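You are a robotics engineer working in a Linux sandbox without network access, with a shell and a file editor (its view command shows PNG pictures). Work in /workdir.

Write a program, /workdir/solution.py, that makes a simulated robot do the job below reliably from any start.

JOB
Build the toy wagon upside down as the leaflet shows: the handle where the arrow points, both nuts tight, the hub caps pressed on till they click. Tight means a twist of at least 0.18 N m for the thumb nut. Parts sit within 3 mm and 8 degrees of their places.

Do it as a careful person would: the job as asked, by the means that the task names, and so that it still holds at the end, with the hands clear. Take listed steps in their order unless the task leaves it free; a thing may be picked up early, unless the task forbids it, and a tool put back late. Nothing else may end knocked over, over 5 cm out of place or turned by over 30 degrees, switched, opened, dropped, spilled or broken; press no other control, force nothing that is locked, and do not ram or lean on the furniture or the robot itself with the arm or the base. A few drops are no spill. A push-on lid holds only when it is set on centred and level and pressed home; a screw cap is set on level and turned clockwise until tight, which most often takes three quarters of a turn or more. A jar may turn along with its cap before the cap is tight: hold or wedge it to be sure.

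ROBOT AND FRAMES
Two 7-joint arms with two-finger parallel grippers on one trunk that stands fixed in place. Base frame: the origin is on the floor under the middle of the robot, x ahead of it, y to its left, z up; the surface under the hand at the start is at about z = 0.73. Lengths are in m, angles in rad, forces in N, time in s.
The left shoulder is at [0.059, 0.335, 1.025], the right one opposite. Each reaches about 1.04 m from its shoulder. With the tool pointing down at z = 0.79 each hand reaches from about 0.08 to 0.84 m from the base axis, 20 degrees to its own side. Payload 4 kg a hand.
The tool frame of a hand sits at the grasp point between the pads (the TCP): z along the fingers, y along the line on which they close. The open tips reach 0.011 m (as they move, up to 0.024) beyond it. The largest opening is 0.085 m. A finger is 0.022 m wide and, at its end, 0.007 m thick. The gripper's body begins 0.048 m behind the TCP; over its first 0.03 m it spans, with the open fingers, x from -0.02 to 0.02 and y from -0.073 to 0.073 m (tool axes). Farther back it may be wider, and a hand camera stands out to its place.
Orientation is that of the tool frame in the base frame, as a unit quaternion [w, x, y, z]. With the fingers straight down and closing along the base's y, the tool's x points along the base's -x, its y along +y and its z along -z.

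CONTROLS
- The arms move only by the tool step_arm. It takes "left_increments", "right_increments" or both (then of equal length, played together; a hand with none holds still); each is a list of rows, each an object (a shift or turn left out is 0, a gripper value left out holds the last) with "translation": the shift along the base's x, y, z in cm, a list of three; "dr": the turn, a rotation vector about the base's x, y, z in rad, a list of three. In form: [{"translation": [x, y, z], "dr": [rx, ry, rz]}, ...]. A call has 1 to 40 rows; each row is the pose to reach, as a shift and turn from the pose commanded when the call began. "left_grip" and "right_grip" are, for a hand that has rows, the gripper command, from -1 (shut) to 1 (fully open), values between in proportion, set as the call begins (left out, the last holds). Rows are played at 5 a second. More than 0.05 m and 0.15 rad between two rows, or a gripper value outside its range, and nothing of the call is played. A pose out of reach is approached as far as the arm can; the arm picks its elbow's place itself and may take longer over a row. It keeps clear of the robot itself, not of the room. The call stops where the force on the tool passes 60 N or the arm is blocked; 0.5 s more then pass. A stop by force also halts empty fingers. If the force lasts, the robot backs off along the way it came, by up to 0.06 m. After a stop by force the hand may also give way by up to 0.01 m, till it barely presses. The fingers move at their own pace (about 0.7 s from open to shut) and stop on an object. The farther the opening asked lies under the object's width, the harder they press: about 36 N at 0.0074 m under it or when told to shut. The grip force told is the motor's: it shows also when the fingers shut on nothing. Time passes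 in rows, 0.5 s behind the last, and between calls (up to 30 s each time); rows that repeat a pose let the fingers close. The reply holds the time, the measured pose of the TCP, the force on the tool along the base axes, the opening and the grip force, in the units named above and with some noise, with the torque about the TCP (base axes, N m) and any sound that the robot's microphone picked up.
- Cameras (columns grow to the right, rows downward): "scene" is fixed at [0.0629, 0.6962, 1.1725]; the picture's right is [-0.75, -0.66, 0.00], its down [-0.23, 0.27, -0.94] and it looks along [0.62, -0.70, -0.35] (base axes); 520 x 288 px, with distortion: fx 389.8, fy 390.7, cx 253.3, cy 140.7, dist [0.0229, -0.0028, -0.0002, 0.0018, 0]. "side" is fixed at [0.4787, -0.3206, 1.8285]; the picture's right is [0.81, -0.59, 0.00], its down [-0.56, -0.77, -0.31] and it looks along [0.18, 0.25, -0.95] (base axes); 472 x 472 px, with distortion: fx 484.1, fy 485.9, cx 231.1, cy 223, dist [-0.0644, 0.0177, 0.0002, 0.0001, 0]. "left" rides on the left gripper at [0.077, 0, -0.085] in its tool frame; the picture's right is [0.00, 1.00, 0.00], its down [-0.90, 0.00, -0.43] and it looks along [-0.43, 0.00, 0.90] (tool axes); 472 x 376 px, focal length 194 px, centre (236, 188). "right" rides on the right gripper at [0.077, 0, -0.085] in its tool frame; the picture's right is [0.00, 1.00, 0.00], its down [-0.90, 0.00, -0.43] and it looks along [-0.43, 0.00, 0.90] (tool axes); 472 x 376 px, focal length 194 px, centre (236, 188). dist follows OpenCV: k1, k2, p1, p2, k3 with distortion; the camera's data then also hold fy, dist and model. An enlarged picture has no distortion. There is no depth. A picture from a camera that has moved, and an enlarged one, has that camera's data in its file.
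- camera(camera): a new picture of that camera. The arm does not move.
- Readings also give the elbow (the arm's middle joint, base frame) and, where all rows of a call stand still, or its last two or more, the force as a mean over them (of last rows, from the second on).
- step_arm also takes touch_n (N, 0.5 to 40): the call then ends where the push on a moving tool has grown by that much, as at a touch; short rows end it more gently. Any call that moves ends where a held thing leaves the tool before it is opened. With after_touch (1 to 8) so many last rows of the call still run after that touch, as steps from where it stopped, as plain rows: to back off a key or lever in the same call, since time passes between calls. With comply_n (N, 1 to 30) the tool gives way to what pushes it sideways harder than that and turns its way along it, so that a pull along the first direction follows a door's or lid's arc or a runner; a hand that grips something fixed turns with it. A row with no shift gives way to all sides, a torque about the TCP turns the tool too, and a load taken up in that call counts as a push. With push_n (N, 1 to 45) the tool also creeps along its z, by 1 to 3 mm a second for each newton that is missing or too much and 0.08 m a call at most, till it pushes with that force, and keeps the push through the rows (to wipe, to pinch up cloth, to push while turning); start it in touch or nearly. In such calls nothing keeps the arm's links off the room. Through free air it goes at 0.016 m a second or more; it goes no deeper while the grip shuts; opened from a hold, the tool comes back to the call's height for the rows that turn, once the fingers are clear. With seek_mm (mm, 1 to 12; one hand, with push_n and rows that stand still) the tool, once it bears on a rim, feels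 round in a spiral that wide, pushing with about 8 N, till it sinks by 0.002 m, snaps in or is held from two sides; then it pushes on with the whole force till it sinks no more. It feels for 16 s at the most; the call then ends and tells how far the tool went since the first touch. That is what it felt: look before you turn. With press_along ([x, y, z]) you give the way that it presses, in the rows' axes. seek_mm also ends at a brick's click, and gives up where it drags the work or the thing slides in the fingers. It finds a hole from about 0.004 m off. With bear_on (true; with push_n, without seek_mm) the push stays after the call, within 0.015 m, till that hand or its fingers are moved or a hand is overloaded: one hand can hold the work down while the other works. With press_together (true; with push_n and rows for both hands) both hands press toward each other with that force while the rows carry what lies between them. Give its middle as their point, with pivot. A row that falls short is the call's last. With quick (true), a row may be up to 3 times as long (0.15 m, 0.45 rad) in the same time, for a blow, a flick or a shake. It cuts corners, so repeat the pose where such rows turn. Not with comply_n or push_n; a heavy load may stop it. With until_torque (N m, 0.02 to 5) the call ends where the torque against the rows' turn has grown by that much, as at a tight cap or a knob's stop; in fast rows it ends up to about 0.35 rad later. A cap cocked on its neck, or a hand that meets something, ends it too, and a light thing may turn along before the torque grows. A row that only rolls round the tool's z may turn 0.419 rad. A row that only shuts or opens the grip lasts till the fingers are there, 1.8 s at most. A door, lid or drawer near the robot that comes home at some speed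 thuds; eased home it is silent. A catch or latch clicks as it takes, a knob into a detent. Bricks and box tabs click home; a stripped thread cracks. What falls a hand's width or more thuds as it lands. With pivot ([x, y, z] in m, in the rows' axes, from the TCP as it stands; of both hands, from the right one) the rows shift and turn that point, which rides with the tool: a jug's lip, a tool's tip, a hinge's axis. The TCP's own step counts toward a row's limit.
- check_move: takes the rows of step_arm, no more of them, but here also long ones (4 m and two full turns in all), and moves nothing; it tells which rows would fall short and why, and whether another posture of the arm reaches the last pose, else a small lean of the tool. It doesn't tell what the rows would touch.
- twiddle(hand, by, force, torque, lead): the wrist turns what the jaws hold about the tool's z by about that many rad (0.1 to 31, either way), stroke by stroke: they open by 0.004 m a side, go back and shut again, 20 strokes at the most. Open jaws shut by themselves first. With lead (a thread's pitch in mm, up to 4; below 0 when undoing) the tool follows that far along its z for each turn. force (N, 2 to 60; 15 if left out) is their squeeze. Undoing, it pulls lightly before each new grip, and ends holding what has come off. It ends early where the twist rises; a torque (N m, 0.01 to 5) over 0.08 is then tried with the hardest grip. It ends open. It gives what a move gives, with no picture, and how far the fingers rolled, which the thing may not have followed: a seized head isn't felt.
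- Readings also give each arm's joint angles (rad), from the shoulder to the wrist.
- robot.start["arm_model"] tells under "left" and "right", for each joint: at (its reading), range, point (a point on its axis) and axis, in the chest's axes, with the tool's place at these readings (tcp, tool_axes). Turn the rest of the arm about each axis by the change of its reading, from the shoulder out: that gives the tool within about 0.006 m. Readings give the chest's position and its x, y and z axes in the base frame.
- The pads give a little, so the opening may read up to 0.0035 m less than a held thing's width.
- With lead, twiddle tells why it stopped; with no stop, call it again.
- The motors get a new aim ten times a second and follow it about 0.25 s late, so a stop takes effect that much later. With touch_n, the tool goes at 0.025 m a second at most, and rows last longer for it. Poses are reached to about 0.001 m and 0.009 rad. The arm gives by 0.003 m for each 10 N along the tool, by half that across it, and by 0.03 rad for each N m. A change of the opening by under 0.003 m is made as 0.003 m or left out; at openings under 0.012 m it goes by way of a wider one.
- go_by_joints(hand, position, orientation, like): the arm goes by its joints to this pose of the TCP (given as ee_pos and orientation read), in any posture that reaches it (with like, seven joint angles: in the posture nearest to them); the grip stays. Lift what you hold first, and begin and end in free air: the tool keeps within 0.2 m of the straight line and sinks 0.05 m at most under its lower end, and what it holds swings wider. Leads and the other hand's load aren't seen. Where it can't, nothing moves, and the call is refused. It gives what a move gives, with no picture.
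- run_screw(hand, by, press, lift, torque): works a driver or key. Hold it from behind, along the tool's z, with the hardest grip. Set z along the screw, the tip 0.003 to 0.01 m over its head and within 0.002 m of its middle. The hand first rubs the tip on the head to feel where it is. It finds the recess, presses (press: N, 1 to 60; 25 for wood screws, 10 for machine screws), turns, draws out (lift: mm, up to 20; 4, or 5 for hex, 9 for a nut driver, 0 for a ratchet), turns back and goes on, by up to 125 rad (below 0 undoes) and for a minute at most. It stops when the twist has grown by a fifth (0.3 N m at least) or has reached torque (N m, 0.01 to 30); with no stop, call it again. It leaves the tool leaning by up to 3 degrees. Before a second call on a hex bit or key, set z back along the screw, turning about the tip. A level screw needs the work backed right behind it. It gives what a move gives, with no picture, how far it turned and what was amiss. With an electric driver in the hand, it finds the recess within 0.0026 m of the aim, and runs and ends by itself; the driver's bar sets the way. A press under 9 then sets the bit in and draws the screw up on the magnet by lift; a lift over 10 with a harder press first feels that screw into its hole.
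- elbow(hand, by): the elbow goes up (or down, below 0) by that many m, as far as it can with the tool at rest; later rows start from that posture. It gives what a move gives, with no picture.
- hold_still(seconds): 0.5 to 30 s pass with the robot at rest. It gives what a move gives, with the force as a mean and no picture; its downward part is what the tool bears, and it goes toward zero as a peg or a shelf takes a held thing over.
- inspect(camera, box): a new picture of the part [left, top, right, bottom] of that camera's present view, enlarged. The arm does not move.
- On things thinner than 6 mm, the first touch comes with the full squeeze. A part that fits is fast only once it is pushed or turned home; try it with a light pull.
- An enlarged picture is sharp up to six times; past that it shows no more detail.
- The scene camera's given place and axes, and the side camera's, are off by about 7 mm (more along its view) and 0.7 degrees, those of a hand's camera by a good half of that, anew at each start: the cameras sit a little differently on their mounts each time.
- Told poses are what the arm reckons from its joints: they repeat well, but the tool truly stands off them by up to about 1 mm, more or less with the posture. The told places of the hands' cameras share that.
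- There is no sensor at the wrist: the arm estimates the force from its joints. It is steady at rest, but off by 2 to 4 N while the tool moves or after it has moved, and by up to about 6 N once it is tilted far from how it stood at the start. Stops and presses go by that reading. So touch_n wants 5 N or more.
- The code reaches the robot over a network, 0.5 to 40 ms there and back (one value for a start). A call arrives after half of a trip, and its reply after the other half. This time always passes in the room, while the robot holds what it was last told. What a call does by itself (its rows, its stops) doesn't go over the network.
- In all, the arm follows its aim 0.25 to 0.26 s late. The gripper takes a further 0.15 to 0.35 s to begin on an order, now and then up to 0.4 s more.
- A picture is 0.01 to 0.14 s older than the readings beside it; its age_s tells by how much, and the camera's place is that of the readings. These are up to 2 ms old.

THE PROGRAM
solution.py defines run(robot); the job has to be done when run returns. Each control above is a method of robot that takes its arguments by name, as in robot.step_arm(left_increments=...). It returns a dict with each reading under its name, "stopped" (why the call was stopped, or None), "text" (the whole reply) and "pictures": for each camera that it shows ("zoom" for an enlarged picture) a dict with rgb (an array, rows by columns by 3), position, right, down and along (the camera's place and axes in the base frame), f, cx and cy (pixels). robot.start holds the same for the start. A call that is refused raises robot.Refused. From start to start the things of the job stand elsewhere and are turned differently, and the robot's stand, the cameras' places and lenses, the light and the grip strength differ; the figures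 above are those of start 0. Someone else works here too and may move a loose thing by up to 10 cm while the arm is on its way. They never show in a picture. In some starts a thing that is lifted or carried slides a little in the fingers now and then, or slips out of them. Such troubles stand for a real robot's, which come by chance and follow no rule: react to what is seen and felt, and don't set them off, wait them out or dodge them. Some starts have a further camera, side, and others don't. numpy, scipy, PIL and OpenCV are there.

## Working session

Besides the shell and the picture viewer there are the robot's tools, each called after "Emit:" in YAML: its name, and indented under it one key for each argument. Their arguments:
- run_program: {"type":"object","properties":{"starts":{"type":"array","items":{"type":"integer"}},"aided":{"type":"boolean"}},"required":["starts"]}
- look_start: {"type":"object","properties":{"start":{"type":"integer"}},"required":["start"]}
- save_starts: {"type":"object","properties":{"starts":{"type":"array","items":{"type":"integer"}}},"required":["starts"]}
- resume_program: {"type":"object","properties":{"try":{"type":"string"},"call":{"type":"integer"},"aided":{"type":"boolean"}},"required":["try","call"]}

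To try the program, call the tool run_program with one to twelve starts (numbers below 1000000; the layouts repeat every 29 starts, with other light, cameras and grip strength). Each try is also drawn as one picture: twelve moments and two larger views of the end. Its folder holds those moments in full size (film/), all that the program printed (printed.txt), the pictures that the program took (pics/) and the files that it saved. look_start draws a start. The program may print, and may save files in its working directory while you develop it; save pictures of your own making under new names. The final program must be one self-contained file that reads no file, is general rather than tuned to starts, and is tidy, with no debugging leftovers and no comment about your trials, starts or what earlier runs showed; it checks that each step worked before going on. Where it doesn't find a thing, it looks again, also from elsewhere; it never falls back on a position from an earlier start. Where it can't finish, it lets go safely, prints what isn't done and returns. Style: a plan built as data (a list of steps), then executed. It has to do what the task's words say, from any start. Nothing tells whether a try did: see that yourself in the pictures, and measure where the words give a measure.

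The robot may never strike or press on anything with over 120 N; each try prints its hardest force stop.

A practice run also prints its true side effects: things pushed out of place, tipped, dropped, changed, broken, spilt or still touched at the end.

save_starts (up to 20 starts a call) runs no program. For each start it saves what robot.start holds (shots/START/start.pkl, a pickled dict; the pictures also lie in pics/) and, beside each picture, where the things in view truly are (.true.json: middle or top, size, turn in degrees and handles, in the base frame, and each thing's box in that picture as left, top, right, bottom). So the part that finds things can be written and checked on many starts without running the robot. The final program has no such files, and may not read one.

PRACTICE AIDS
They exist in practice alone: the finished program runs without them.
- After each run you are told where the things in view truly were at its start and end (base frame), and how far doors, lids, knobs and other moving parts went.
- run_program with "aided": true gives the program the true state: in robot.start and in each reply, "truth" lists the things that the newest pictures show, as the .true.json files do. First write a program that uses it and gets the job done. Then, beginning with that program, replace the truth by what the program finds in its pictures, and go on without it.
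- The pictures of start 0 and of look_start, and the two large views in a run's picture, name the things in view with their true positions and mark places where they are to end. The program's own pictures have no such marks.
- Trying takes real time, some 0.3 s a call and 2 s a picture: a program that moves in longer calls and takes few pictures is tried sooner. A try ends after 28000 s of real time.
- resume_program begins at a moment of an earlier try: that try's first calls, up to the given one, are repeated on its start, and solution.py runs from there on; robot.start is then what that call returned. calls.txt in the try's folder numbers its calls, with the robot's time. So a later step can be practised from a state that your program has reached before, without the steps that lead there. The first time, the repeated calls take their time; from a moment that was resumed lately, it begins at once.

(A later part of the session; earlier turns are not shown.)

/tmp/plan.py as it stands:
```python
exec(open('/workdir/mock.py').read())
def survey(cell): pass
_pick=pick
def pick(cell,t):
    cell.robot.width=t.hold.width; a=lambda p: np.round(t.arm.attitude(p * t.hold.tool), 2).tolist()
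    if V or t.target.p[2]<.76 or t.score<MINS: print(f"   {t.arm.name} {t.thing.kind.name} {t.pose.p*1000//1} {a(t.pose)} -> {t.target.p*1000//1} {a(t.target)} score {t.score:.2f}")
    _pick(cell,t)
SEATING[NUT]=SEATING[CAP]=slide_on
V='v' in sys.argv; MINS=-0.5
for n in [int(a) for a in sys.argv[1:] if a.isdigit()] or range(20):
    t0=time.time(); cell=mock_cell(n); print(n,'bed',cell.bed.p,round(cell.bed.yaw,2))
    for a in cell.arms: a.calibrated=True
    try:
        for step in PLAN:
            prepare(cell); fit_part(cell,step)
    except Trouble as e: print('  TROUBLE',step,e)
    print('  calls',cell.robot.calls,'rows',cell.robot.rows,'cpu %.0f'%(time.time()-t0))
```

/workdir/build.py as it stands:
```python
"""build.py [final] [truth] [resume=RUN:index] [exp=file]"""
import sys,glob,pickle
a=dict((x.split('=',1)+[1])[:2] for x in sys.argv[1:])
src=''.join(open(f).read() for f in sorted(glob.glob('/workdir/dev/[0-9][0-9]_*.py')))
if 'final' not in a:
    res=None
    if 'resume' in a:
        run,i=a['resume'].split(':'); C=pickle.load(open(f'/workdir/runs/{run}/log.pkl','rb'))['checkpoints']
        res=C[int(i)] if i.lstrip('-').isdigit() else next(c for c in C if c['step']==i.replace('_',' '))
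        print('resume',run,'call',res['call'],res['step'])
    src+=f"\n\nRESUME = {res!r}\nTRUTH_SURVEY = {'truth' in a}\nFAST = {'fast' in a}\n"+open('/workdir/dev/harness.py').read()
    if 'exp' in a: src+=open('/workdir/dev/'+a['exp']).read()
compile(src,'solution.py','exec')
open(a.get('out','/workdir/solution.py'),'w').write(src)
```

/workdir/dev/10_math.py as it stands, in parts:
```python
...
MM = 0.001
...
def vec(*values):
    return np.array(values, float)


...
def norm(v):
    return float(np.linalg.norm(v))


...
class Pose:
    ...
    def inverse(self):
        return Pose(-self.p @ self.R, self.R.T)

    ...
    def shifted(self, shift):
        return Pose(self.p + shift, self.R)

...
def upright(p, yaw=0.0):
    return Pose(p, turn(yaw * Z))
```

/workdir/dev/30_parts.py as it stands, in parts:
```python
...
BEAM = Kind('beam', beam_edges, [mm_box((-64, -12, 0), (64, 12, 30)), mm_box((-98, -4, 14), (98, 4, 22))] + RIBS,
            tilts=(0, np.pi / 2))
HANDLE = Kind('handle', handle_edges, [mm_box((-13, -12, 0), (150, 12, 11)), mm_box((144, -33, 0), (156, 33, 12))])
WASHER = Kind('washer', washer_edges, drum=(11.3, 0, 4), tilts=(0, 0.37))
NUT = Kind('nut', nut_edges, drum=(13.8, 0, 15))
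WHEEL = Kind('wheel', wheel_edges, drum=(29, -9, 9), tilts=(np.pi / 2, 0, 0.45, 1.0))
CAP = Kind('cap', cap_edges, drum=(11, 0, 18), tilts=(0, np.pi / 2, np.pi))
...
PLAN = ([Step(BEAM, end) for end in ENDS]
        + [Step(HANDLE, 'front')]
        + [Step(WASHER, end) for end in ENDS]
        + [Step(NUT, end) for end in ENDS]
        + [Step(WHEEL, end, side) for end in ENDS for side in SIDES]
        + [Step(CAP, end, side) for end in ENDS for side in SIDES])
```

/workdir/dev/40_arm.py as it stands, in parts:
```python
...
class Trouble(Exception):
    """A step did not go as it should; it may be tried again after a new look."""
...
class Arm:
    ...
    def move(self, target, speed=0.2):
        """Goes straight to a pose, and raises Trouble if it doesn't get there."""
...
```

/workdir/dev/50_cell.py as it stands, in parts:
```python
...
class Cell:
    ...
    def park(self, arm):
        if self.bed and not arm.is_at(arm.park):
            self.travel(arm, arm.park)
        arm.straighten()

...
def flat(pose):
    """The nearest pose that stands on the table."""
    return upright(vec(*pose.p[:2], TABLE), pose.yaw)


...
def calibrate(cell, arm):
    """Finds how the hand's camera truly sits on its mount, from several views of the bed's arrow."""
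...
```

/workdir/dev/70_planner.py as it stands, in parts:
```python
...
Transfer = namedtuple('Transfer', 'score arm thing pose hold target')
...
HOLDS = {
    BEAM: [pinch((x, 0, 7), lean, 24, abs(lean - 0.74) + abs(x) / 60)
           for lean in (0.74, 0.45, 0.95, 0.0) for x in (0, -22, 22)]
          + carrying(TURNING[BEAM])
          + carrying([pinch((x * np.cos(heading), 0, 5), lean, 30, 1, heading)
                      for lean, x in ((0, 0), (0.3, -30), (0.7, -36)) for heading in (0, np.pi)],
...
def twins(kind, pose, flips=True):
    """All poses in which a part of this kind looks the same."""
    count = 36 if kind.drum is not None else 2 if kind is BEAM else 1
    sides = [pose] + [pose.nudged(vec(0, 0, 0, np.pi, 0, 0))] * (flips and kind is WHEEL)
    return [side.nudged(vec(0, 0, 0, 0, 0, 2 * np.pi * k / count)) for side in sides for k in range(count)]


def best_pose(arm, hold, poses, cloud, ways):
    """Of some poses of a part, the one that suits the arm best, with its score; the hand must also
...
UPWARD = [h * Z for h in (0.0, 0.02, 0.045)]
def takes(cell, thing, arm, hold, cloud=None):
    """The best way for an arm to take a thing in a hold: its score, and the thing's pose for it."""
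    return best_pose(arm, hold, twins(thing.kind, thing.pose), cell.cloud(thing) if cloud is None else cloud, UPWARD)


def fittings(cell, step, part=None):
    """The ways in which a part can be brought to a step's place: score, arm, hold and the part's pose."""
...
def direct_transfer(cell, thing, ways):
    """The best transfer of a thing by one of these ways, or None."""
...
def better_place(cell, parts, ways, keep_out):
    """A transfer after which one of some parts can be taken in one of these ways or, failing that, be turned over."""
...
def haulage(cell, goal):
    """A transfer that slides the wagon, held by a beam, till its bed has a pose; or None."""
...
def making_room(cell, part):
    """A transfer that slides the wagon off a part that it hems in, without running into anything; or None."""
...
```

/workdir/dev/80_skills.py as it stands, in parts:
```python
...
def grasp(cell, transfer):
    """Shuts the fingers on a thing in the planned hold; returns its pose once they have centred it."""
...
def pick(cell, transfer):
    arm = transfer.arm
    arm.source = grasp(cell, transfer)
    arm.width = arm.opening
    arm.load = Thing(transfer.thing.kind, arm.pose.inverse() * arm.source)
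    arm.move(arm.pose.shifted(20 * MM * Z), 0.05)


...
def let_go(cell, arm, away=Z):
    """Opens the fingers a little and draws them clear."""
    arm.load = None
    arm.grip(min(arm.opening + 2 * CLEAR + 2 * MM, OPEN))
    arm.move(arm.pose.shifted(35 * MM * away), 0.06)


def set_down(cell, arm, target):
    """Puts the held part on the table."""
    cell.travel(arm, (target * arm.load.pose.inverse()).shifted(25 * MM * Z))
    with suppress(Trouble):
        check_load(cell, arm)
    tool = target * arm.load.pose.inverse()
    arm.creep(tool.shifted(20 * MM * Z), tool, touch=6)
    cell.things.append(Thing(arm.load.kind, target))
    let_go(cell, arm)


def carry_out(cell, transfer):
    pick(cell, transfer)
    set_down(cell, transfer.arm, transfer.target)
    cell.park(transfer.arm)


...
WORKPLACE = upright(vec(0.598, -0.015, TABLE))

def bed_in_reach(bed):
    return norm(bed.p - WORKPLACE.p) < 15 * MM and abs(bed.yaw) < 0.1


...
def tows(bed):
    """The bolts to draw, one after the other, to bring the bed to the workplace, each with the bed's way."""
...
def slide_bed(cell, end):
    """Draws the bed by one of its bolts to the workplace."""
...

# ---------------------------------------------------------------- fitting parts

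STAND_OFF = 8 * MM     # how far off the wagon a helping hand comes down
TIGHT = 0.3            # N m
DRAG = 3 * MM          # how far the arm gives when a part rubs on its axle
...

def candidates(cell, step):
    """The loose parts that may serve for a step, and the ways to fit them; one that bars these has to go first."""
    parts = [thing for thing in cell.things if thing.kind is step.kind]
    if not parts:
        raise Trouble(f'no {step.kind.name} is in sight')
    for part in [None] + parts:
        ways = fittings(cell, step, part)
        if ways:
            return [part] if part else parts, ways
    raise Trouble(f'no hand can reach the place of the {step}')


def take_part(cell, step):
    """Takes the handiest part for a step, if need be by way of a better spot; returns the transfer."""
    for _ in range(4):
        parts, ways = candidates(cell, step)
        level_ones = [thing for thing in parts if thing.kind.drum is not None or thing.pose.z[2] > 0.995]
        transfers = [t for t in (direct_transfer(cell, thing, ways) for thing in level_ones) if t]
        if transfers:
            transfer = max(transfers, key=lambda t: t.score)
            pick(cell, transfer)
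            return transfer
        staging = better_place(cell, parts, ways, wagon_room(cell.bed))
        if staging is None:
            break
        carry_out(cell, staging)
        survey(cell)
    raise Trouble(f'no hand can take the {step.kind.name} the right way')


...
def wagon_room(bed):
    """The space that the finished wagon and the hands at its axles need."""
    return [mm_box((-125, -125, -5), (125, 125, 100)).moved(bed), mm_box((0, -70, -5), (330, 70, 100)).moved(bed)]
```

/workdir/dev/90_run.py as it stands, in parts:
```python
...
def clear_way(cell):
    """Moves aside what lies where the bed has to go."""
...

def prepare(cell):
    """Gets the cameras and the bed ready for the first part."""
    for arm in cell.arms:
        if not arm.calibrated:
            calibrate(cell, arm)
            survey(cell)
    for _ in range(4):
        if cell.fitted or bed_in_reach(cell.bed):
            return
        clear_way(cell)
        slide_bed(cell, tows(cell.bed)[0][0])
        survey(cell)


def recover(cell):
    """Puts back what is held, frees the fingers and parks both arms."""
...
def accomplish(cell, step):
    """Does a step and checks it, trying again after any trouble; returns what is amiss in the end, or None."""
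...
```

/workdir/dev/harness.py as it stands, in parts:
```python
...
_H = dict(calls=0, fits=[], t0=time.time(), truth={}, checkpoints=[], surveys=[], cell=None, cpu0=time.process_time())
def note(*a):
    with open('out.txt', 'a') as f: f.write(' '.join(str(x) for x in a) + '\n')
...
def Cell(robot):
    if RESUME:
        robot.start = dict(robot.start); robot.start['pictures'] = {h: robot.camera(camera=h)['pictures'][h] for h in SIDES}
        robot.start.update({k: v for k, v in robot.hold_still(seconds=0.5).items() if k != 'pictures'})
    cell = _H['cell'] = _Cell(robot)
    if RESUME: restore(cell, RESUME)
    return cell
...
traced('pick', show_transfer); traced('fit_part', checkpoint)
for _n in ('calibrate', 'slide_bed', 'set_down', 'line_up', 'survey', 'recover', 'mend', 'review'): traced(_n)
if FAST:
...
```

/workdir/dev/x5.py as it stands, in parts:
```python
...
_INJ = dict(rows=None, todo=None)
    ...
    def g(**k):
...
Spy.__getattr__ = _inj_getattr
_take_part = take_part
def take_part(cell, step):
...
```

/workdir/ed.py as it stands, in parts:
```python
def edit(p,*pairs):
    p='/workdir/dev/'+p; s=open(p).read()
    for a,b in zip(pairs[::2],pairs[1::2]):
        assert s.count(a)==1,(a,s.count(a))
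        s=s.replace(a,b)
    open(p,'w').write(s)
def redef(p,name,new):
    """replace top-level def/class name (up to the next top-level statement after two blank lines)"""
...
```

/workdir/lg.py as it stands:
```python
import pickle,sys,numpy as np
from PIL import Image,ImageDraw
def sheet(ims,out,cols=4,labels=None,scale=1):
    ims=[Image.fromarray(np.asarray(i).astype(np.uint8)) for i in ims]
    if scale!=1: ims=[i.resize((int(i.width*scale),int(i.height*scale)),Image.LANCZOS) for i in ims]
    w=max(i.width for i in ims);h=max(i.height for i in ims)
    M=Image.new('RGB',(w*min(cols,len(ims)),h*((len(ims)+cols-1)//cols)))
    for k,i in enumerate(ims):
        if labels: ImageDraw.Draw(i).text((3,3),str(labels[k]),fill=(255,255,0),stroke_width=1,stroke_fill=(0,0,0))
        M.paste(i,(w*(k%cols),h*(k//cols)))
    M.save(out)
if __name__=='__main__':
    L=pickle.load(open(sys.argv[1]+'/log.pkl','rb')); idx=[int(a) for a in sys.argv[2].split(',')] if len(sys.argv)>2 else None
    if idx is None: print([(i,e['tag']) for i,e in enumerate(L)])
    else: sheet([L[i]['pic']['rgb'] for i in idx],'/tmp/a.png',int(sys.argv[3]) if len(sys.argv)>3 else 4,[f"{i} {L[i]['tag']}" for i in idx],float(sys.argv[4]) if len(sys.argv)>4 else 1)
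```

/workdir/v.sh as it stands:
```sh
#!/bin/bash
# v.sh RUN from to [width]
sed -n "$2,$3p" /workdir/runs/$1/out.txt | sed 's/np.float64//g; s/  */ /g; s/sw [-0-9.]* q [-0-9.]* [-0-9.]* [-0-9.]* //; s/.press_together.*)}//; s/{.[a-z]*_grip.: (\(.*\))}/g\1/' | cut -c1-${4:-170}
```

```bash
cd /workdir && python - <<'E'
from ed import *
edit('80_skills.py','''def bed_in_reach(bed):
    return norm(bed.p - WORKPLACE.p) < 15 * MM and abs(bed.yaw) < 0.1''','''def bed_in_reach(bed, slack=1.0):
    return norm(bed.p - WORKPLACE.p) < 15 * MM * slack and abs(bed.yaw) < 0.1 * slack''',
'''

# ---------------------------------------------------------------- fitting parts
''','''

def haul(cell, transfer):
    """Slides the partly built wagon over the table."""
    if transfer is None:
        raise Trouble('no hand can move the wagon')
    arm, beam = transfer.arm, grasp(cell, transfer)
    arm.move(transfer.target.shifted((beam.p - transfer.target.p) * Z) * beam.inverse() * arm.pose, 0.04)
    cell.bed = flat(transfer.target * transfer.pose.inverse() * cell.bed)
    let_go(cell, arm)
    survey(cell)


# ---------------------------------------------------------------- fitting parts
''')
redef('80_skills.py','take_part','''def relocate(cell, parts, ways):
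    """Lays one of some parts where it is better taken; a wagon that hems it in is first slid off it."""
    kind, room = parts[0].kind, wagon_room(cell.bed)
    staging = better_place(cell, parts, ways, room)
    siding = None if staging else next(filter(None, (making_room(cell, part) for part in parts)), None)
    if siding:
        haul(cell, siding)
        staging = better_place(cell, loose(cell, kind), ways, room)
    if staging is None:
        raise Trouble(f'no hand can take the {kind.name}')
    carry_out(cell, staging)
    survey(cell)


def take_part(cell, step):
    """Takes the handiest part for a step, if need be by way of better spots; returns the transfer."""
    for _ in range(4):
        parts, ways = candidates(cell, step)
        steady = [part for part in parts if part.kind.drum is not None or part.pose.z[2] > 0.995]
        transfers = list(filter(None, (direct_transfer(cell, part, ways) for part in steady)))
        if transfers:
            transfer = max(transfers, key=lambda transfer: transfer.score)
            pick(cell, transfer)
            return transfer
        relocate(cell, parts, ways)
        prepare(cell)
    raise Trouble(f'no hand can take the {step.kind.name} the right way')''')
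redef('80_skills.py','candidates','''def loose(cell, kind):
    parts = [thing for thing in cell.things if thing.kind is kind]
    if not parts:
        raise Trouble(f'no {kind.name} is in sight')
    return parts


def candidates(cell, step):
    """The loose parts that may serve for a step, and the ways to fit them; one that bars these has to go first."""
    parts = loose(cell, step.kind)
    for part in [None] + parts:
        ways = fittings(cell, step, part)
        if ways:
            return [part] if part else parts, ways
    raise Trouble(f'no hand can reach the place of the {step}')''')
redef('90_run.py','prepare','''def prepare(cell):
    """Sees to it that the cameras are calibrated and that the bed is where both hands reach all of it."""
    for arm in cell.arms:
        if not arm.calibrated:
            calibrate(cell, arm)
            survey(cell)
    for _ in range(4):
        if bed_in_reach(cell.bed, 1.6 if cell.fitted else 1.0):
            return
        clear_way(cell)
        if cell.fitted:
            haul(cell, haulage(cell, WORKPLACE))
        else:
            slide_bed(cell, tows(cell.bed)[0][0])''')
edit('80_skills.py','''    let_go(cell, arm)
    cell.park(arm)


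def haul''','''    let_go(cell, arm)
    survey(cell)


def haul''')
edit('harness.py',"'mend', 'review')","'mend', 'review', 'haul')")
s=open('dev/x5.py').read()
s=s[:s.index('_take_part = take_part')]+'''
ATTEMPTS = 4
_check_load = check_load
def check_load(cell, arm):
    _check_load(cell, arm); fr = sys._getframe(1)
    step = fr.f_locals.get('step')
    if fr.f_code.co_name == 'line_up' and step in _INJ['todo']:
        _INJ['todo'].remove(step); arm.move(arm.pose.shifted(vec(*_INJ['rng'].normal(0, 0.003, 2), 0))); _INJ['rows'] = 0; arm.move(arm.pose)
_survey2 = survey
def survey(cell):
    _survey2(cell); n = _INJ.pop('dropped', None)
    if n: note('TROUBLE LIES', sorted({(tuple(t['centre']), t['tilt']) for t in _H['seen'] if t['name'].endswith(n)}))
def put(cell, kind, side, x, y):
    for part in [t for t in cell.things if t.kind is kind and t.middle[1] * side > 0.12]:
        cloud = cell.cloud(part); arm = cell.arms[side < 0]
        for hold in HOLDS[kind]:
            _, pose = takes(cell, part, arm, hold, cloud)
            _, target = best_pose(arm, hold, twins(kind, cell.bed * upright(vec(x, y, 0))), cloud, UPWARD) if pose else (0, None)
            if target: carry_out(cell, Transfer(0, arm, part, pose, hold, target)); survey(cell); note('TROUBLE PUT', kind.name, round(x, 3), round(y, 3)); return
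def experiment(robot):
    rng = _INJ['rng'] = np.random.default_rng(int(1e4 * robot.start['left_ee_pos'][0]))
    of = lambda *kinds: [s for s in PLAN if s.kind in kinds]
    _INJ['todo'] = [g[rng.integers(len(g))] for g in (of(BEAM, HANDLE), of(WASHER), of(WHEEL))]
    cell = Cell(robot); survey(cell); prepare(cell)
    try:
        for side in (1, -1): put(cell, CAP, side, rng.uniform(-.085, .11), side * rng.uniform(.075, .095))
        put(cell, NUT, -1, rng.uniform(.128, .14), rng.uniform(-.03, .03))
    except Trouble: recover(cell); survey(cell)
    for step in PLAN:
        fault = accomplish(cell, step)
        if fault: print(f'Trouble with the {step}: {fault}.'); note('TROUBLE GAVE UP', step, fault); break
'''
open('dev/x7.py','w').write(s)
E
python build.py fast exp=x7.py; OMP_NUM_THREADS=1 python plan.py 3 | tail -3
```

```text
   left handle [820. 209. 730.] [-0.05, 0.3, -0.0] -> [765. 320. 730.] [-0.52, 0.3, -0.0] score 1.79
   right nut [ 808. -327.  730.] [0.35, 0.5, -0.0] -> [ 740. -350.  730.] [0.7, 0.5, -0.0] score 1.88
  calls 326 rows 2528 cpu 21
```

Emit:
run_program:
  starts: [129,130,131,132,133,134]
  aided: true

```text
start 129: the program ran to its end; ended at 549 s after 369 calls; force stops 1, the hardest at 78 N; side effects: tw hub0 on the floor; picture: runs/030_start129/film.png
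truly, at the start (base frame, m): wagon bed middle [0.647, -0.026, 0.778], turned -120.0 degrees; axle beam middle [0.58, 0.264, 0.747], turned -101.0 degrees; wagon wheel middle [0.744, 0.205, 0.764], turned 174.0 degrees; wagon wheel middle [0.737, 0.14, 0.764], turned 174.0 degrees; thick washer middle [0.879, -0.209, 0.74], turned -103.0 degrees; axle beam middle [0.563, -0.268, 0.747], turned -104.0 degrees; wagon wheel middle [0.72, -0.204, 0.764], turned -4.0 degrees; wagon wheel middle [0.715, -0.27, 0.764], turned -4.0 degrees; thick washer middle [0.868, -0.257, 0.74], turned -103.0 degrees; wagon handle middle [0.891, 0.133, 0.736], turned -20.0 degrees; hub cap middle [0.646, 0.207, 0.739], turned -62.0 degrees; hub cap middle [0.606, 0.158, 0.739], turned -121.0 degrees; thumb nut middle [0.624, -0.346, 0.737], turned -81.0 degrees; hub cap middle [0.579, -0.164, 0.739], turned -102.0 degrees; hub cap middle [0.637, -0.288, 0.739], turned -97.0 degrees; thumb nut middle [0.733, -0.38, 0.737], turned -68.0 degrees
truly, at the end (base frame, m): wagon bed middle [0.569, 0.222, 0.778], turned -21.0 degrees; axle beam middle [0.542, 0.279, 0.784], turned -53.0 degrees; wagon wheel middle [0.774, 0.256, 0.764], turned -31.0 degrees; wagon wheel middle [0.739, 0.2, 0.764], turned 148.0 degrees; thick washer middle [0.879, -0.209, 0.74], turned -103.0 degrees; axle beam middle [0.545, 0.156, 0.787], turned -21.0 degrees; wagon wheel middle [0.72, -0.204, 0.764], turned -4.0 degrees; wagon wheel middle [0.715, -0.27, 0.764], turned -4.0 degrees; thick washer middle [0.868, -0.257, 0.74], turned -103.0 degrees; wagon handle middle [0.891, 0.133, 0.736], turned -20.0 degrees; hub cap middle [0.2, 0.146, 0.009], turned 86.0 degrees; hub cap middle [0.507, 0.259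, 0.739], turned -66.0 degrees; thumb nut middle [0.624, -0.346, 0.737], turned -81.0 degrees; hub cap middle [0.579, -0.164, 0.739], turned -102.0 degrees; hub cap middle [0.696, -0.099, 0.739], turned -71.0 degrees; thumb nut middle [0.733, -0.38, 0.737], turned -68.0 degrees
Trouble with the front beam: the bed's arrow is not in sight.

start 130: the program ran to its end; ended at 1442 s after 854 calls; force stops 0; side effects: none; picture: runs/030_start130/film.png
truly, at the start (base frame, m): wagon bed middle [0.644, -0.009, 0.778], turned -57.0 degrees; axle beam middle [0.535, 0.269, 0.747], turned -101.0 degrees; wagon wheel middle [0.72, 0.213, 0.764], turned -174.0 degrees; wagon wheel middle [0.727, 0.148, 0.764], turned -174.0 degrees; thick washer middle [0.85, -0.153, 0.74], turned -75.0 degrees; axle beam middle [0.571, -0.23, 0.747], turned -95.0 degrees; wagon wheel middle [0.733, -0.222, 0.764], turned 2.0 degrees; wagon wheel middle [0.735, -0.288, 0.764], turned 2.0 degrees; thick washer middle [0.863, -0.201, 0.74], turned -75.0 degrees; wagon handle middle [0.829, 0.28, 0.736], turned 3.0 degrees; hub cap middle [0.622, 0.227, 0.739], turned -122.0 degrees; hub cap middle [0.68, 0.307, 0.739], turned -73.0 degrees; thumb nut middle [0.576, -0.379, 0.737], turned -79.0 degrees; hub cap middle [0.663, -0.191, 0.739], turned -69.0 degrees; hub cap middle [0.624, -0.301, 0.739], turned -104.0 degrees; thumb nut middle [0.651, -0.406, 0.737], turned -113.0 degrees
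truly, at the end (base frame, m): wagon bed middle [0.6, -0.016, 0.778], turned -89.0 degrees; axle beam middle [0.53, -0.017, 0.787], turned -90.0 degrees; wagon wheel middle [0.529, 0.058, 0.787], turned -180.0 degrees; wagon wheel middle [0.671, -0.088, 0.787], turned -179.0 degrees; thick washer middle [0.53, -0.017, 0.802], turned 58.0 degrees; axle beam middle [0.669, -0.014, 0.787], turned -89.0 degrees; wagon wheel middle [0.53, -0.09, 0.787], turned -180.0 degrees; wagon wheel middle [0.668, 0.061, 0.787], turned 180.0 degrees; thick washer middle [0.67, -0.014, 0.816], turned 57.0 degrees; wagon handle middle [0.741, -0.012, 0.798], turned -88.0 degrees; hub cap middle [0.668, 0.079, 0.788], turned 1.0 degrees; hub cap middle [0.529, 0.076, 0.788], turned -180.0 degrees; thumb nut middle [0.53, -0.017, 0.817], turned 2.0 degrees; hub cap middle [0.681, 0.196, 0.741], turned 63.0 degrees; hub cap middle [0.531, -0.11, 0.788], turned 0.0 degrees; thumb nut middle [0.67, -0.015, 0.829], turned -92.0 degrees
Trouble with the front right cap: no hand can take the cap.

start 131: the program ran to its end; ended at 671 s after 551 calls; force stops 0; side effects: none; picture: runs/030_start131/film.png
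truly, at the start (base frame, m): wagon bed middle [0.713, -0.02, 0.778], turned -91.0 degrees; axle beam middle [0.558, 0.258, 0.747], turned -123.0 degrees; wagon wheel middle [0.733, 0.28, 0.764], turned 173.0 degrees; wagon wheel middle [0.726, 0.215, 0.764], turned 173.0 degrees; thick washer middle [0.832, -0.153, 0.74], turned -86.0 degrees; axle beam middle [0.575, -0.292, 0.747], turned -85.0 degrees; wagon wheel middle [0.739, -0.153, 0.764], turned -18.0 degrees; wagon wheel middle [0.719, -0.216, 0.764], turned -18.0 degrees; thick washer middle [0.835, -0.202, 0.74], turned -86.0 degrees; wagon handle middle [0.824, 0.215, 0.736], turned 0.0 degrees; hub cap middle [0.603, 0.146, 0.739], turned -52.0 degrees; hub cap middle [0.654, 0.292, 0.739], turned -101.0 degrees; thumb nut middle [0.737, -0.281, 0.737], turned -92.0 degrees; hub cap middle [0.559, -0.073, 0.739], turned -63.0 degrees; hub cap middle [0.631, -0.176, 0.739], turned -65.0 degrees; thumb nut middle [0.711, -0.359, 0.737], turned -85.0 degrees
truly, at the end (base frame, m): wagon bed middle [0.6, -0.016, 0.778], turned -91.0 degrees; axle beam middle [0.67, -0.017, 0.787], turned 90.0 degrees; wagon wheel middle [0.733, 0.28, 0.764], turned 173.0 degrees; wagon wheel middle [0.726, 0.215, 0.764], turned 173.0 degrees; thick washer middle [0.53, -0.016, 0.802], turned -52.0 degrees; axle beam middle [0.53, -0.016, 0.787], turned -90.0 degrees; wagon wheel middle [0.739, -0.153, 0.764], turned -18.0 degrees; wagon wheel middle [0.719, -0.216, 0.764], turned -18.0 degrees; thick washer middle [0.68, -0.036, 0.809], turned -61.0 degrees; wagon handle middle [0.741, -0.018, 0.798], turned -90.0 degrees; hub cap middle [0.603, 0.146, 0.739], turned -52.0 degrees; hub cap middle [0.586, 0.078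, 0.739], turned -111.0 degrees; thumb nut middle [0.737, -0.281, 0.737], turned -92.0 degrees; hub cap middle [0.651, -0.29, 0.739], turned -83.0 degrees; hub cap middle [0.526, -0.104, 0.739], turned -36.0 degrees; thumb nut middle [0.711, -0.359, 0.737], turned -85.0 degrees
Trouble with the front washer: no washer is in sight.

start 132: the program ran to its end; ended at 1423 s after 886 calls; force stops 0; side effects: none; picture: runs/030_start132/film.png
truly, at the start (base frame, m): wagon bed middle [0.648, -0.036, 0.778], turned -57.0 degrees; axle beam middle [0.541, 0.284, 0.747], turned -98.0 degrees; wagon wheel middle [0.741, 0.229, 0.764], turned 177.0 degrees; wagon wheel middle [0.738, 0.163, 0.764], turned 177.0 degrees; thick washer middle [0.837, -0.123, 0.74], turned -84.0 degrees; axle beam middle [0.531, -0.233, 0.747], turned -76.0 degrees; wagon wheel middle [0.735, -0.223, 0.764], turned -23.0 degrees; wagon wheel middle [0.709, -0.283, 0.764], turned -23.0 degrees; thick washer middle [0.842, -0.173, 0.74], turned -84.0 degrees; wagon handle middle [0.828, 0.209, 0.736], turned -3.0 degrees; hub cap middle [0.601, 0.138, 0.739], turned -57.0 degrees; hub cap middle [0.665, 0.152, 0.739], turned -78.0 degrees; thumb nut middle [0.552, -0.373, 0.737], turned -65.0 degrees; hub cap middle [0.613, -0.226, 0.739], turned -99.0 degrees; hub cap middle [0.622, -0.305, 0.739], turned -96.0 degrees; thumb nut middle [0.711, -0.366, 0.737], turned -107.0 degrees
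truly, at the end (base frame, m): wagon bed middle [0.601, -0.014, 0.778], turned -90.0 degrees; axle beam middle [0.671, -0.014, 0.787], turned -90.0 degrees; wagon wheel middle [0.671, 0.059, 0.787], turned 0.0 degrees; wagon wheel middle [0.531, 0.059, 0.787], turned -180.0 degrees; thick washer middle [0.531, -0.014, 0.802], turned -49.0 degrees; axle beam middle [0.531, -0.014, 0.787], turned -90.0 degrees; wagon wheel middle [0.532, -0.087, 0.787], turned 0.0 degrees; wagon wheel middle [0.671, -0.087, 0.787], turned 0.0 degrees; thick washer middle [0.672, -0.014, 0.816], turned -108.0 degrees; wagon handle middle [0.742, -0.015, 0.798], turned 89.0 degrees; hub cap middle [0.531, 0.079, 0.788], turned -180.0 degrees; hub cap middle [0.671, 0.079, 0.788], turned -180.0 degrees; thumb nut middle [0.531, -0.014, 0.817], turned 15.0 degrees; hub cap middle [0.532, -0.107, 0.788], turned 0.0 degrees; hub cap middle [0.671, -0.107, 0.788], turned 0.0 degrees; thumb nut middle [0.671, -0.014, 0.829], turned 20.0 degrees

start 133: the program ran to its end; ended at 1400 s after 880 calls; force stops 0; side effects: none; picture: runs/030_start133/film.png
truly, at the start (base frame, m): wagon bed middle [0.654, 0.01, 0.778], turned -69.0 degrees; axle beam middle [0.604, 0.203, 0.747], turned -91.0 degrees; wagon wheel middle [0.736, 0.229, 0.764], turned 175.0 degrees; wagon wheel middle [0.73, 0.164, 0.764], turned 175.0 degrees; thick washer middle [0.823, -0.119, 0.74], turned -79.0 degrees; axle beam middle [0.557, -0.24, 0.747], turned -68.0 degrees; wagon wheel middle [0.724, -0.176, 0.764], turned 15.0 degrees; wagon wheel middle [0.741, -0.24, 0.764], turned 15.0 degrees; thick washer middle [0.833, -0.168, 0.74], turned -79.0 degrees; wagon handle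 middle [0.839, 0.265, 0.736], turned 12.0 degrees; hub cap middle [0.564, 0.166, 0.739], turned -92.0 degrees; hub cap middle [0.551, 0.218, 0.739], turned -66.0 degrees; thumb nut middle [0.596, -0.361, 0.737], turned -63.0 degrees; hub cap middle [0.66, -0.19, 0.739], turned -70.0 degrees; hub cap middle [0.649, -0.287, 0.739], turned -94.0 degrees; thumb nut middle [0.673, -0.35, 0.737], turned -61.0 degrees
truly, at the end (base frame, m): wagon bed middle [0.601, -0.015, 0.778], turned -92.0 degrees; axle beam middle [0.671, -0.017, 0.787], turned -91.0 degrees; wagon wheel middle [0.673, 0.056, 0.787], turned -1.0 degrees; wagon wheel middle [0.533, 0.059, 0.787], turned 179.0 degrees; thick washer middle [0.531, -0.014, 0.802], turned -42.0 degrees; axle beam middle [0.531, -0.014, 0.787], turned -91.0 degrees; wagon wheel middle [0.669, -0.09, 0.787], turned 179.0 degrees; wagon wheel middle [0.53, -0.087, 0.787], turned 179.0 degrees; thick washer middle [0.671, -0.017, 0.816], turned -57.0 degrees; wagon handle middle [0.742, -0.02, 0.798], turned -93.0 degrees; hub cap middle [0.673, 0.076, 0.788], turned 179.0 degrees; hub cap middle [0.533, 0.079, 0.788], turned -2.0 degrees; thumb nut middle [0.531, -0.013, 0.817], turned 16.0 degrees; hub cap middle [0.529, -0.107, 0.788], turned 179.0 degrees; hub cap middle [0.668, -0.11, 0.788], turned 179.0 degrees; thumb nut middle [0.671, -0.017, 0.829], turned -33.0 degrees

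start 134: the program ran to its end; ended at 687 s after 492 calls; force stops 0; side effects: none; picture: runs/030_start134/film.png
truly, at the start (base frame, m): wagon bed middle [0.713, 0.02, 0.778], turned -80.0 degrees; axle beam middle [0.534, 0.211, 0.747], turned -94.0 degrees; wagon wheel middle [0.738, 0.323, 0.764], turned 177.0 degrees; wagon wheel middle [0.735, 0.257, 0.764], turned 177.0 degrees; thick washer middle [0.821, -0.192, 0.74], turned -83.0 degrees; axle beam middle [0.575, -0.213, 0.747], turned -83.0 degrees; wagon wheel middle [0.713, -0.2, 0.764], turned 13.0 degrees; wagon wheel middle [0.728, -0.265, 0.764], turned 13.0 degrees; thick washer middle [0.827, -0.242, 0.74], turned -83.0 degrees; wagon handle middle [0.83, 0.276, 0.736], turned -4.0 degrees; hub cap middle [0.648, 0.138, 0.739], turned -101.0 degrees; hub cap middle [0.653, 0.229, 0.739], turned -87.0 degrees; thumb nut middle [0.583, -0.36, 0.737], turned -122.0 degrees; hub cap middle [0.632, -0.128, 0.739], turned -68.0 degrees; hub cap middle [0.653, -0.295, 0.739], turned -126.0 degrees; thumb nut middle [0.772, -0.353, 0.737], turned -88.0 degrees
truly, at the end (base frame, m): wagon bed middle [0.574, -0.01, 0.778], turned -85.0 degrees; axle beam middle [0.644, -0.005, 0.787], turned -85.0 degrees; wagon wheel middle [0.738, 0.323, 0.764], turned 177.0 degrees; wagon wheel middle [0.735, 0.257, 0.764], turned 177.0 degrees; thick washer middle [0.504, -0.017, 0.802], turned -41.0 degrees; axle beam middle [0.503, -0.016, 0.787], turned -85.0 degrees; wagon wheel middle [0.713, -0.2, 0.764], turned 13.0 degrees; wagon wheel middle [0.728, -0.265, 0.764], turned 13.0 degrees; thick washer middle [0.666, 0.019, 0.775], turned -47.0 degrees; wagon handle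 middle [0.714, 0.001, 0.798], turned -85.0 degrees; hub cap middle [0.648, 0.138, 0.739], turned -101.0 degrees; hub cap middle [0.538, 0.075, 0.739], turned -112.0 degrees; thumb nut middle [0.583, -0.36, 0.737], turned -122.0 degrees; hub cap middle [0.681, -0.349, 0.739], turned -89.0 degrees; hub cap middle [0.686, -0.091, 0.739], turned -143.0 degrees; thumb nut middle [0.772, -0.353, 0.737], turned -88.0 degrees
Trouble with the front washer: no hand can take the washer.
```

```bash
cd /workdir; for d in runs/030_*; do echo "== $d"; grep -n 'TROUBLE\|Error\|^haul\|^mend' $d/out.txt | grep -v 'LIES' | sed 's/TROUBLE //; s/\[#.*//; s/  */ /g' | cut -c1-75 | head -22 | tr '\n' '|'; echo; done
```

```text
== runs/030_start129
124:PUT cap -0.078 0.087|146:PUT cap 0.103 -0.082|194:INJECTED drop of beam at [661.5 -9.6 871.9]|205:line_up the bed is not where it was seen|210:line_up the bed is not where it was seen|248:survey the bed's arrow is not in sight|277:survey the bed's arrow is not in sight|304:survey the bed's arrow is not in sight|329:survey the bed's arrow is not in sight|331:GAVE UP front beam the bed's arrow is not in sight|
== runs/030_start130
127:PUT cap 0.097 0.09|146:PUT cap -0.012 -0.095|192:INJECTED drop of beam at [672.2 -10.8 871.6]|282:INJECTED drop of washer at [531. -22.1 850.7]|284:line_up the washer slipped out of the fingers|434:INJECTED drop of wheel at [513.8 104.9 798.2]|436:line_up the wheel slipped out of the fingers|758:fit_part the front left cap did not click|801:haul |862:fit_part no hand can take the cap|869:fit_part no hand can take the cap|876:fit_part no hand can take the cap|883:fit_part no hand can take the cap|889:GAVE UP front right cap no hand can take the cap|
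== runs/030_start131
102:PUT cap -0.014 0.092|121:PUT cap -0.072 -0.091|143:INJECTED drop of beam at [528.4 -20.4 859.7]|145:line_up the beam slipped out of the fingers|167:line_up the beam slipped out of the fingers|326:INJECTED drop of washer at [672.5 -30.4 862.1]|328:line_up the washer slipped out of the fingers|379:fit_part no washer is in sight|427:fit_part no washer is in sight|475:fit_part no washer is in sight|522:GAVE UP front washer no washer is in sight|
== runs/030_start132
123:PUT cap 0.083 0.08|145:PUT cap -0.037 -0.075|208:set_down the handle slipped out of the fingers|255:INJECTED drop of handle at [709.7 -10.5 866.5]|257:line_up the handle slipped out of the fingers|275:haul |357:haul |414:INJECTED drop of washer at [530.7 -29.6 849.6]|416:line_up the washer slipped out of the fingers|553:line_up the nut slipped out of the fingers|639:INJECTED drop of wheel at [ 528. -134. 797.4]|641:line_up the wheel slipped out of the fingers|
== runs/030_start133
105:PUT cap -0.001 0.083|126:PUT cap 0.032 -0.087|134:pick the beam is not where it was seen|230:INJECTED drop of handle at [708.7 1.3 866.6]|232:line_up the handle slipped out of the fingers|248:haul |261:fit_part no hand can take the handle|285:haul |307:haul |391:INJECTED drop of washer at [504.3 -21. 850.1]|393:line_up the washer slipped out of the fingers|570:haul |607:INJECTED drop of wheel at [ 523.5 -132.1 797.5]|609:line_up the wheel slipped out of the fingers|
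== runs/030_start134
160:PUT cap -0.053 0.09|181:PUT cap 0.08 -0.087|273:INJECTED drop of handle at [707.4 -1.6 866.3]|275:line_up the handle slipped out of the fingers|294:haul |407:INJECTED drop of washer at [647.6 -4. 861.8]|409:line_up the washer slipped out of the fingers|431:fit_part no hand can take the washer|450:fit_part no hand can take the washer|457:fit_part no hand can take the washer|463:GAVE UP front washer no hand can take the washer|
```

```bash
cd /workdir && ./v.sh 030_start129 190 226 190; echo; ./v.sh 030_start130 728 760 170
```

```text
 fit28 check_load beam_edges sup 0.96 n 56 at [667.9 -15. 839.4] d [-0.5 -0.3 0.1] dr [ 0.1 -0.1 -0.2]
 fit29 check_load beam_edges sup 0.96 n 56 at [668. -14.5 840.3] d [-0.3 0.2 1.1] dr [ 0.9 -0.4 -0.3]
 #213 327s g 2 l [661.6 -9.5 872. ] F [ 1.3 -1.1 -1. ] w 24.0/33 
 #214 328s g 4 l [661.5 -9.6 871.9] F [ 1.4 -1.7 -0.7] w 30.4/0 g-0.29 
TROUBLE INJECTED drop of beam at [661.5 -9.6 871.9]
 #215 331s g 5 l [661.5 -10.3 873.3] F [ 3.2 -3.2 1.8] w 24.8/34 g-1.0 
 #216 332s g 5 l [663.4 -9.8 872.8] F [ 2.5 -2.3 1.7] w 24.0/34 row 4 (left hand): TOUCH 
 #217 334s g 5 l [665. -11. 872.6] F [ 2. -1. 1.4] w 24.0/34 row 5 (left hand): TOUCH 
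 #218 335s g 20 l [665. -11. 872.3] F [ 2.2 -2.4 0.7] w 24.0/34 row 3 (left hand): TOUCH 
 #219 336s g 20 l [666. -10.7 872.2] F [ 2.9 -1.6 0.1] w 24.0/33 row 4 (left hand): TOUCH 
 #220 337s g 2 l [668.3 -5.8 872.6] F [ 0.4 -2.7 2.7] w 24.0/34 
line_up [#220 cpu 69 real 504]
 #221 338s g 2 l [668.7 -6.3 872.2] F [ 1.5 -1.8 2.6] w 24.0/34 
 #222 339s g 3 l [698.6 23.3 871. ] F [ 0.3 -2.9 2.1] w 24.0/34 
 fit30 line_up bed_edges sup 0.00 n 112 at [598.2 -10.7 730. ] d [0. 0. 0.] dr [0. 0. 0.]
TROUBLE line_up the bed is not where it was seen
line_up [#223 cpu 70 real 508]
 #224 340s g 3 l [669.9 -6.1 870.2] F [ 2.3 -0.8 0.5] w 24.0/34 
 #225 342s g 3 l [698.5 23.4 870.7] F [ 0.5 -2.8 0.4] w 24.0/34 
 fit31 line_up bed_edges sup 0.05 n 112 at [599.4 -10.8 730. ] d [ 1.2 -0. -0. ] dr [ 0. -0. 3.5]
TROUBLE line_up the bed is not where it was seen
recover [#226 cpu 70 real 513]
 #227 344s g 8 l [586. 268.8 868.2] F [ 4.6 -6.7 17.4] w 24.0/34 {'heard': 'thud'} 
 #228 346s g elbow l [584.5 270.1 863.4] F [ 2.6 -5.7 9.4] w 24.0/34 {'by': (0.15)} {'left hand out of reach, approached as far as the arm can': 'row 1', 'heard': 'thud'} 
 #229 347s g 2 l [584.4 270.1 863.3] F [ 4.2 -8.1 17.1] w 24.0/33 
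 #230 348s g elbow l [584.3 270.1 863.3] F [ 3.9 -8.2 17. ] w 24.0/34 {'by': (0.15)} {'left hand out of reach, approached as far as the arm can': 'row 1'} 
 #231 349s g 2 l [583.9 270.6 862.3] F [ 4.8 -11.1 25.3] w 24.5/34 
 #232 350s g elbow l [583.9 270.5 862.1] F [ 4.7 -11.1 25.1] w 24.5/34 {'by': (0.15)} {'left hand out of reach, approached as far as the arm can': 'row 1'} 
 #233 350s g 2 l [581.9 274.6 856.7] F [ 3.3 -6.8 22.7] w 24.0/34 
 #234 352s g 5 l [581.9 274.4 839.2] F [ 2. -1.9 2.5] w 24.0/34 row 4 (left hand): the force on the tool passed its limit at 78 N (the readings are from after the stop); the commanded pose i
 #235 354s g 6 l [582.6 273.5 838.2] F [ 2.1 -0.4 -1.4] w 36.4/0 g-0.15 {'stops so far': '1, the hardest at 78 N'} 
 #236 355s g 3 l [582.5 273.6 883.1] F [ 2.1 0. -1.4] w 36.4/0 {'stops so far': '1, the hardest at 78 N'} 
 #237 359s g 18 l [ 515. 300.4 1040.2] F [-0.5 -2.3 -1.3] w 36.4/0 {'stops so far': '1, the hardest at 78 N'} 
 #238 362s g go_by_joints l [ 515.2 300.2 1040.1] F [-0.2 -1.6 -1.3] w 36.4/0 {'stops so far': '1, the hardest at 78 N'} 
survey [#238 cpu 70 real 548]
 id44 bed NO l s 0.56 sup 0.11/112 at [555.1 188.3 730.2] tilt 0.00
 id47 beam NO l s 0.68 sup 0.83/106 at [550.8 140.4 741.9] tilt 0.15

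line_up [#711 cpu 485 real 2189]
 #712 1218s g 22 l [658.3 134. 799.8] F [1.4 2.2 0.6] w 22.0/32 REAL 8
 #713 1219s g 2 l [658.5 134. 789.9] F [1.3 1.8 0.8] w 22.0/32 
 #714 1220s g 2 l [658.1 134.1 799.4] F [1.6 2.1 0.6] w 22.0/32 
 #715 1222s g 3 l [658.9 134.6 850.7] F [2.1 2.2 1.2] w 22.0/32 
 fit93 line_up wheel_edges sup 0.98 n 120 at [664.7 68.9 786.6] d [ 0.4 1.1 -1.4] dr [0.3 0. 0.3]
 #717 1223s g 3 l [658.3 133.6 798.4] F [1.8 2.4 1.1] w 22.0/32 
 #718 1224s g 2 l [658.3 133.4 789. ] F [1.4 2.7 2.4] w 22.0/32 
 fit94 check_load cap_edges sup 0.66 n 32 at [661.3 103.6 787.5] d [ 0.3 -1.2 0.4] dr [-0.1 -0. -0. ]
 fit95 check_load cap_edges sup 1.00 n 35 at [661.2 104.4 788.2] d [ 0.1 -0.3 1.1] dr [-4.5 -0.4 -0. ]
 #720 1225s g 3 l [659.6 127.5 790.6] F [1.9 1.9 0.9] w 22.0/32 
 #721 1227s g 8 l [660. 118.2 790.6] F [1.8 1.6 1.8] w 22.0/32 row 6 (left hand): TOUCH 
 #722 1229s g 5 l [661.2 116. 790.7] F [1.1 1.7 1.3] w 22.0/32 row 5 (left hand): TOUCH REAL 12
 #723 1231s g 6 l [661.3 116.1 790.7] F [1.6 1.6 0.9] w 36.0/0 g-0.15 
 #724 1232s g 4 l [659. 141. 814.9] F [2.1 1.2 0.1] w 36.0/0 
 #725 1235s g 6 l [659. 140.9 814.8] F [ 2.2 1.1 -0.1] w 0.0/26 g-1.0 
 #726 1237s g 10 l [659.7 117.4 800.5] F [0.8 1.8 1.6] w 0.0/26 
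 #727 1238s g 3 l [659.7 111. 800.2] F [0.2 2.9 1.5] w 0.0/26 
 #728 1240s g 7 l [662.3 103.8 801.2] F [-3.2 15.5 2.5] Tz 0.02 w 0.0/22 {'push_n': 15,  REAL 9
 #728 1240s g 7 r [ 683. -112.4 801. ] F [ -0.5 -13.4 -0.4] Tz 0.04 w 0.0/22 {'push_n': 15,  REAL 9
 #729 1242s g 7 l [663.1 103.6 801.3] F [-5. 22.4 4.7] Tz -0.06 w 0.0/21 {'push_n': 22,  REAL 10
 #729 1242s g 7 r [ 684. -111.6 801.2] F [ -1.3 -21.3 1.8] Tz 0.09 w 0.0/22 {'push_n': 22,  REAL 10
 #730 1244s g 7 l [665.1 103.6 801.2] F [-6.2 29.9 7. ] Tz -0.08 w 0.0/22 {'push_n': 29,  REAL 10
 #730 1244s g 7 r [ 684.6 -111.6 801.5] F [ -0.4 -27.6 2.2] Tz 0.05 w 0.0/22 {'push_n': 29,  REAL 10
 #731 1246s g 7 l [667.2 103.2 801.5] F [-7.1 34.6 7.7] Tz -0.04 w 0.0/22 {'push_n': 36,  REAL 10
 #731 1246s g 7 r [ 686. -111.8 801.6] F [ -1.5 -31.7 3.4] Tz 0.04 w 0.0/22 {'push_n': 36,  REAL 10
 #732 1248s g 7 l [675.4 102.4 802.6] F [-0.6 3. 0.6] Tz -0.10 w 0.0/26 {'push_n': 45,  row 7 (left hand): the arm was blocked; the commanded pose is now the measured one
 #732 1248s g 7 r [ 690.9 -111.8 802.2] F [ 0.4 -1.4 -2.1] Tz -0.02 w 0.0/22 {'push_n': 45,  row 7 (left hand): the arm was blocked; the commanded pose is now the measure
 #733 1251s g 10 l [670.6 150.2 802.4] F [1.2 0.1 0. ] w 0.0/26 {'stops so far': 1} 
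 #733 1251s g 10 r [ 695.7 -159.2 802.2] F [-0.1 0.6 -2.6] w 0.0/26 {'stops so far': 1} 
TROUBLE fit_part the front left cap did not click
recover [#733 cpu 486 real 2301]
 #734 1252s g 3 l [670.5 150.3 846.5] F [ 0.6 0.9 -0.2] w 0.0/26 {'stops so far': 1} 
```

```bash
cd /workdir && ./v.sh 030_start130 708 728 150; echo ...; ./v.sh 030_start130 762 862 150 | grep -v '^ #\| id' ; python fv.py 030_start130 92-95 4 0.8
```

```text
 #692 1179s g 16 r [ 514.8 -301.1 1039.9] F [ 1.2 1.6 -3.7] w 0.0/26 
 #693 1181s g go_by_joints r [ 514.7 -299.9 1039.2] F [ 0.8 1.3 -2.4] w 0.0/25 
 ov62 x1 ids 2 bed [601.7 -11.9] 5.5 bias [0.1 1.1 0.1] 
review [#697 cpu 483 real 2149]
 exam13 rear right cap on=True sup 1.00 n 64 off [-0.2 0.2 0.3] [-0. -0.5 -0. ]
fit_part front left cap [#698 cpu 483 real 2151]
pick left cap [ 662.2 -190.7 730. ] [-0.87, 0.5, 0.0] -> [663.3 78.6 788. ] [1.67, -1.07, -0.0] score -1.36 [#698 cpu 484 real 2152]
 #699 1188s g 6 l [ 515.3 300.2 1041.1] F [ 1.2 1.8 -0.5] w 33.9/0 g-0.2 
 #700 1192s g 16 l [ 660.2 -190.1 802.1] F [0.6 2.5 0.9] w 33.9/0 
 fit92 pick cap_edges sup 1.00 n 48 at [ 662.9 -189.6 730.1] d [0.7 1.1 0.1] dr [-0. -0. -0.]
 #702 1195s g 13 l [ 662.4 -187. 763. ] F [1.1 2.6 1.7] w 33.9/0 
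 #703 1196s g 3 l [ 661.6 -188.4 759.2] F [1.8 2.5 0.8] w 33.9/0 
 #704 1199s g 6 l [ 661.5 -188.3 758.9] F [2. 2.7 1. ] w 22.0/32 g-1.0 
 #705 1200s g 4 l [ 661.2 -188.2 779.1] F [ 1.2 1.7 -0.6] w 22.0/32 
 #706 1201s g 3 l [ 661.4 -188.7 799.4] F [ 0.6 2.5 -0.8] w 22.0/31 
 #707 1205s g 16 l [ 514.1 300.5 1040. ] F [ 0.8 1.4 -1. ] w 22.0/32 
 #708 1207s g 6 r [ 514.7 -299.7 1039.3] F [-0.7 1.6 -2.5] w 0.0/26 g-1.0 
 #709 1211s g 16 r [ 682.7 -122.5 830.5] F [ 0.5 0.1 -1.5] w 0.0/26 
 #710 1212s g 3 r [ 682.2 -122.9 800.2] F [-0.7 0.3 -0.7] w 0.0/26 
 #711 1213s g 4 r [ 682.3 -114.5 800.6] F [-0.5 1.2 -0.7] w 0.0/26 
line_up [#711 cpu 485 real 2189]
...
survey [#738 cpu 486 real 2314]
review [#742 cpu 489 real 2320]
 exam14 front left cap on=True sup 0.34 n 64 off [ 0.2 0.6 11.2] [-0.3 0.1 0. ]
survey [#754 cpu 490 real 2341]
fit_part front left cap [#759 cpu 494 real 2349]
pick left cap [685.4 90. 730. ] [1.57, -0.5, -0.0] -> [650. 140. 730.] [1.05, -0.5, -0.0] score 1.89 [#759 cpu 498 real 2353]
 fit96 pick cap_edges sup 1.00 n 64 at [685.8 90. 729.8] d [ 0.4 -0. -0.1] dr [ 0. -0. 0.]
set_down [#767 cpu 498 real 2377]
 fit97 check_load cap_edges sup 1.00 n 36 at [649.2 139.7 754.4] d [-0. -0.8 -0.4] dr [-0. -0. -0.]
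 fit98 check_load cap_edges sup 1.00 n 38 at [648.9 139.1 754.1] d [-0.4 -1.4 -0.7] dr [-0.7 0.4 0. ]
survey [#775 cpu 498 real 2412]
haul [#780 cpu 502 real 2420]
 fit99 haul beam_edges sup 1.00 n 42 at [543.2 -9.7 770.1] d [0.7 1.5 0.1] dr [-0. -0. 0.2]
survey [#789 cpu 503 real 2451]
pick left cap [650.6 140.8 730. ] [-1.75, 0.78, 0.0] -> [665.8 69.8 788. ] [1.59, -0.79, -0.0] score 2.29 [#794 cpu 506 real 2461]
 fit100 pick cap_edges sup 1.00 n 48 at [651. 141.3 730.1] d [0.4 0.5 0.1] dr [ 0. -0. 0.]
line_up [#805 cpu 506 real 2492]
 fit101 line_up wheel_edges sup 0.96 n 120 at [666.1 61.3 786.8] d [ 0.1 2.3 -1.2] dr [0.2 0. 0.1]
 fit102 check_load cap_edges sup 1.00 n 32 at [665.3 96. 786.7] d [-0.4 -0.4 -0.4] dr [0. 0. 0.]
 fit103 check_load cap_edges sup 1.00 n 32 at [665.3 96. 786.7] d [-0.4 -0.5 -0.4] dr [0. 0. 0.1]
survey [#824 cpu 507 real 2602]
review [#833 cpu 510 real 2623]
 exam15 front left cap on=True sup 1.00 n 64 off [-0.3 -0.3 0.4] [-0.1 -0.4 0. ]
fit_part front right cap [#834 cpu 511 real 2625]
TROUBLE fit_part no hand can take the cap
```

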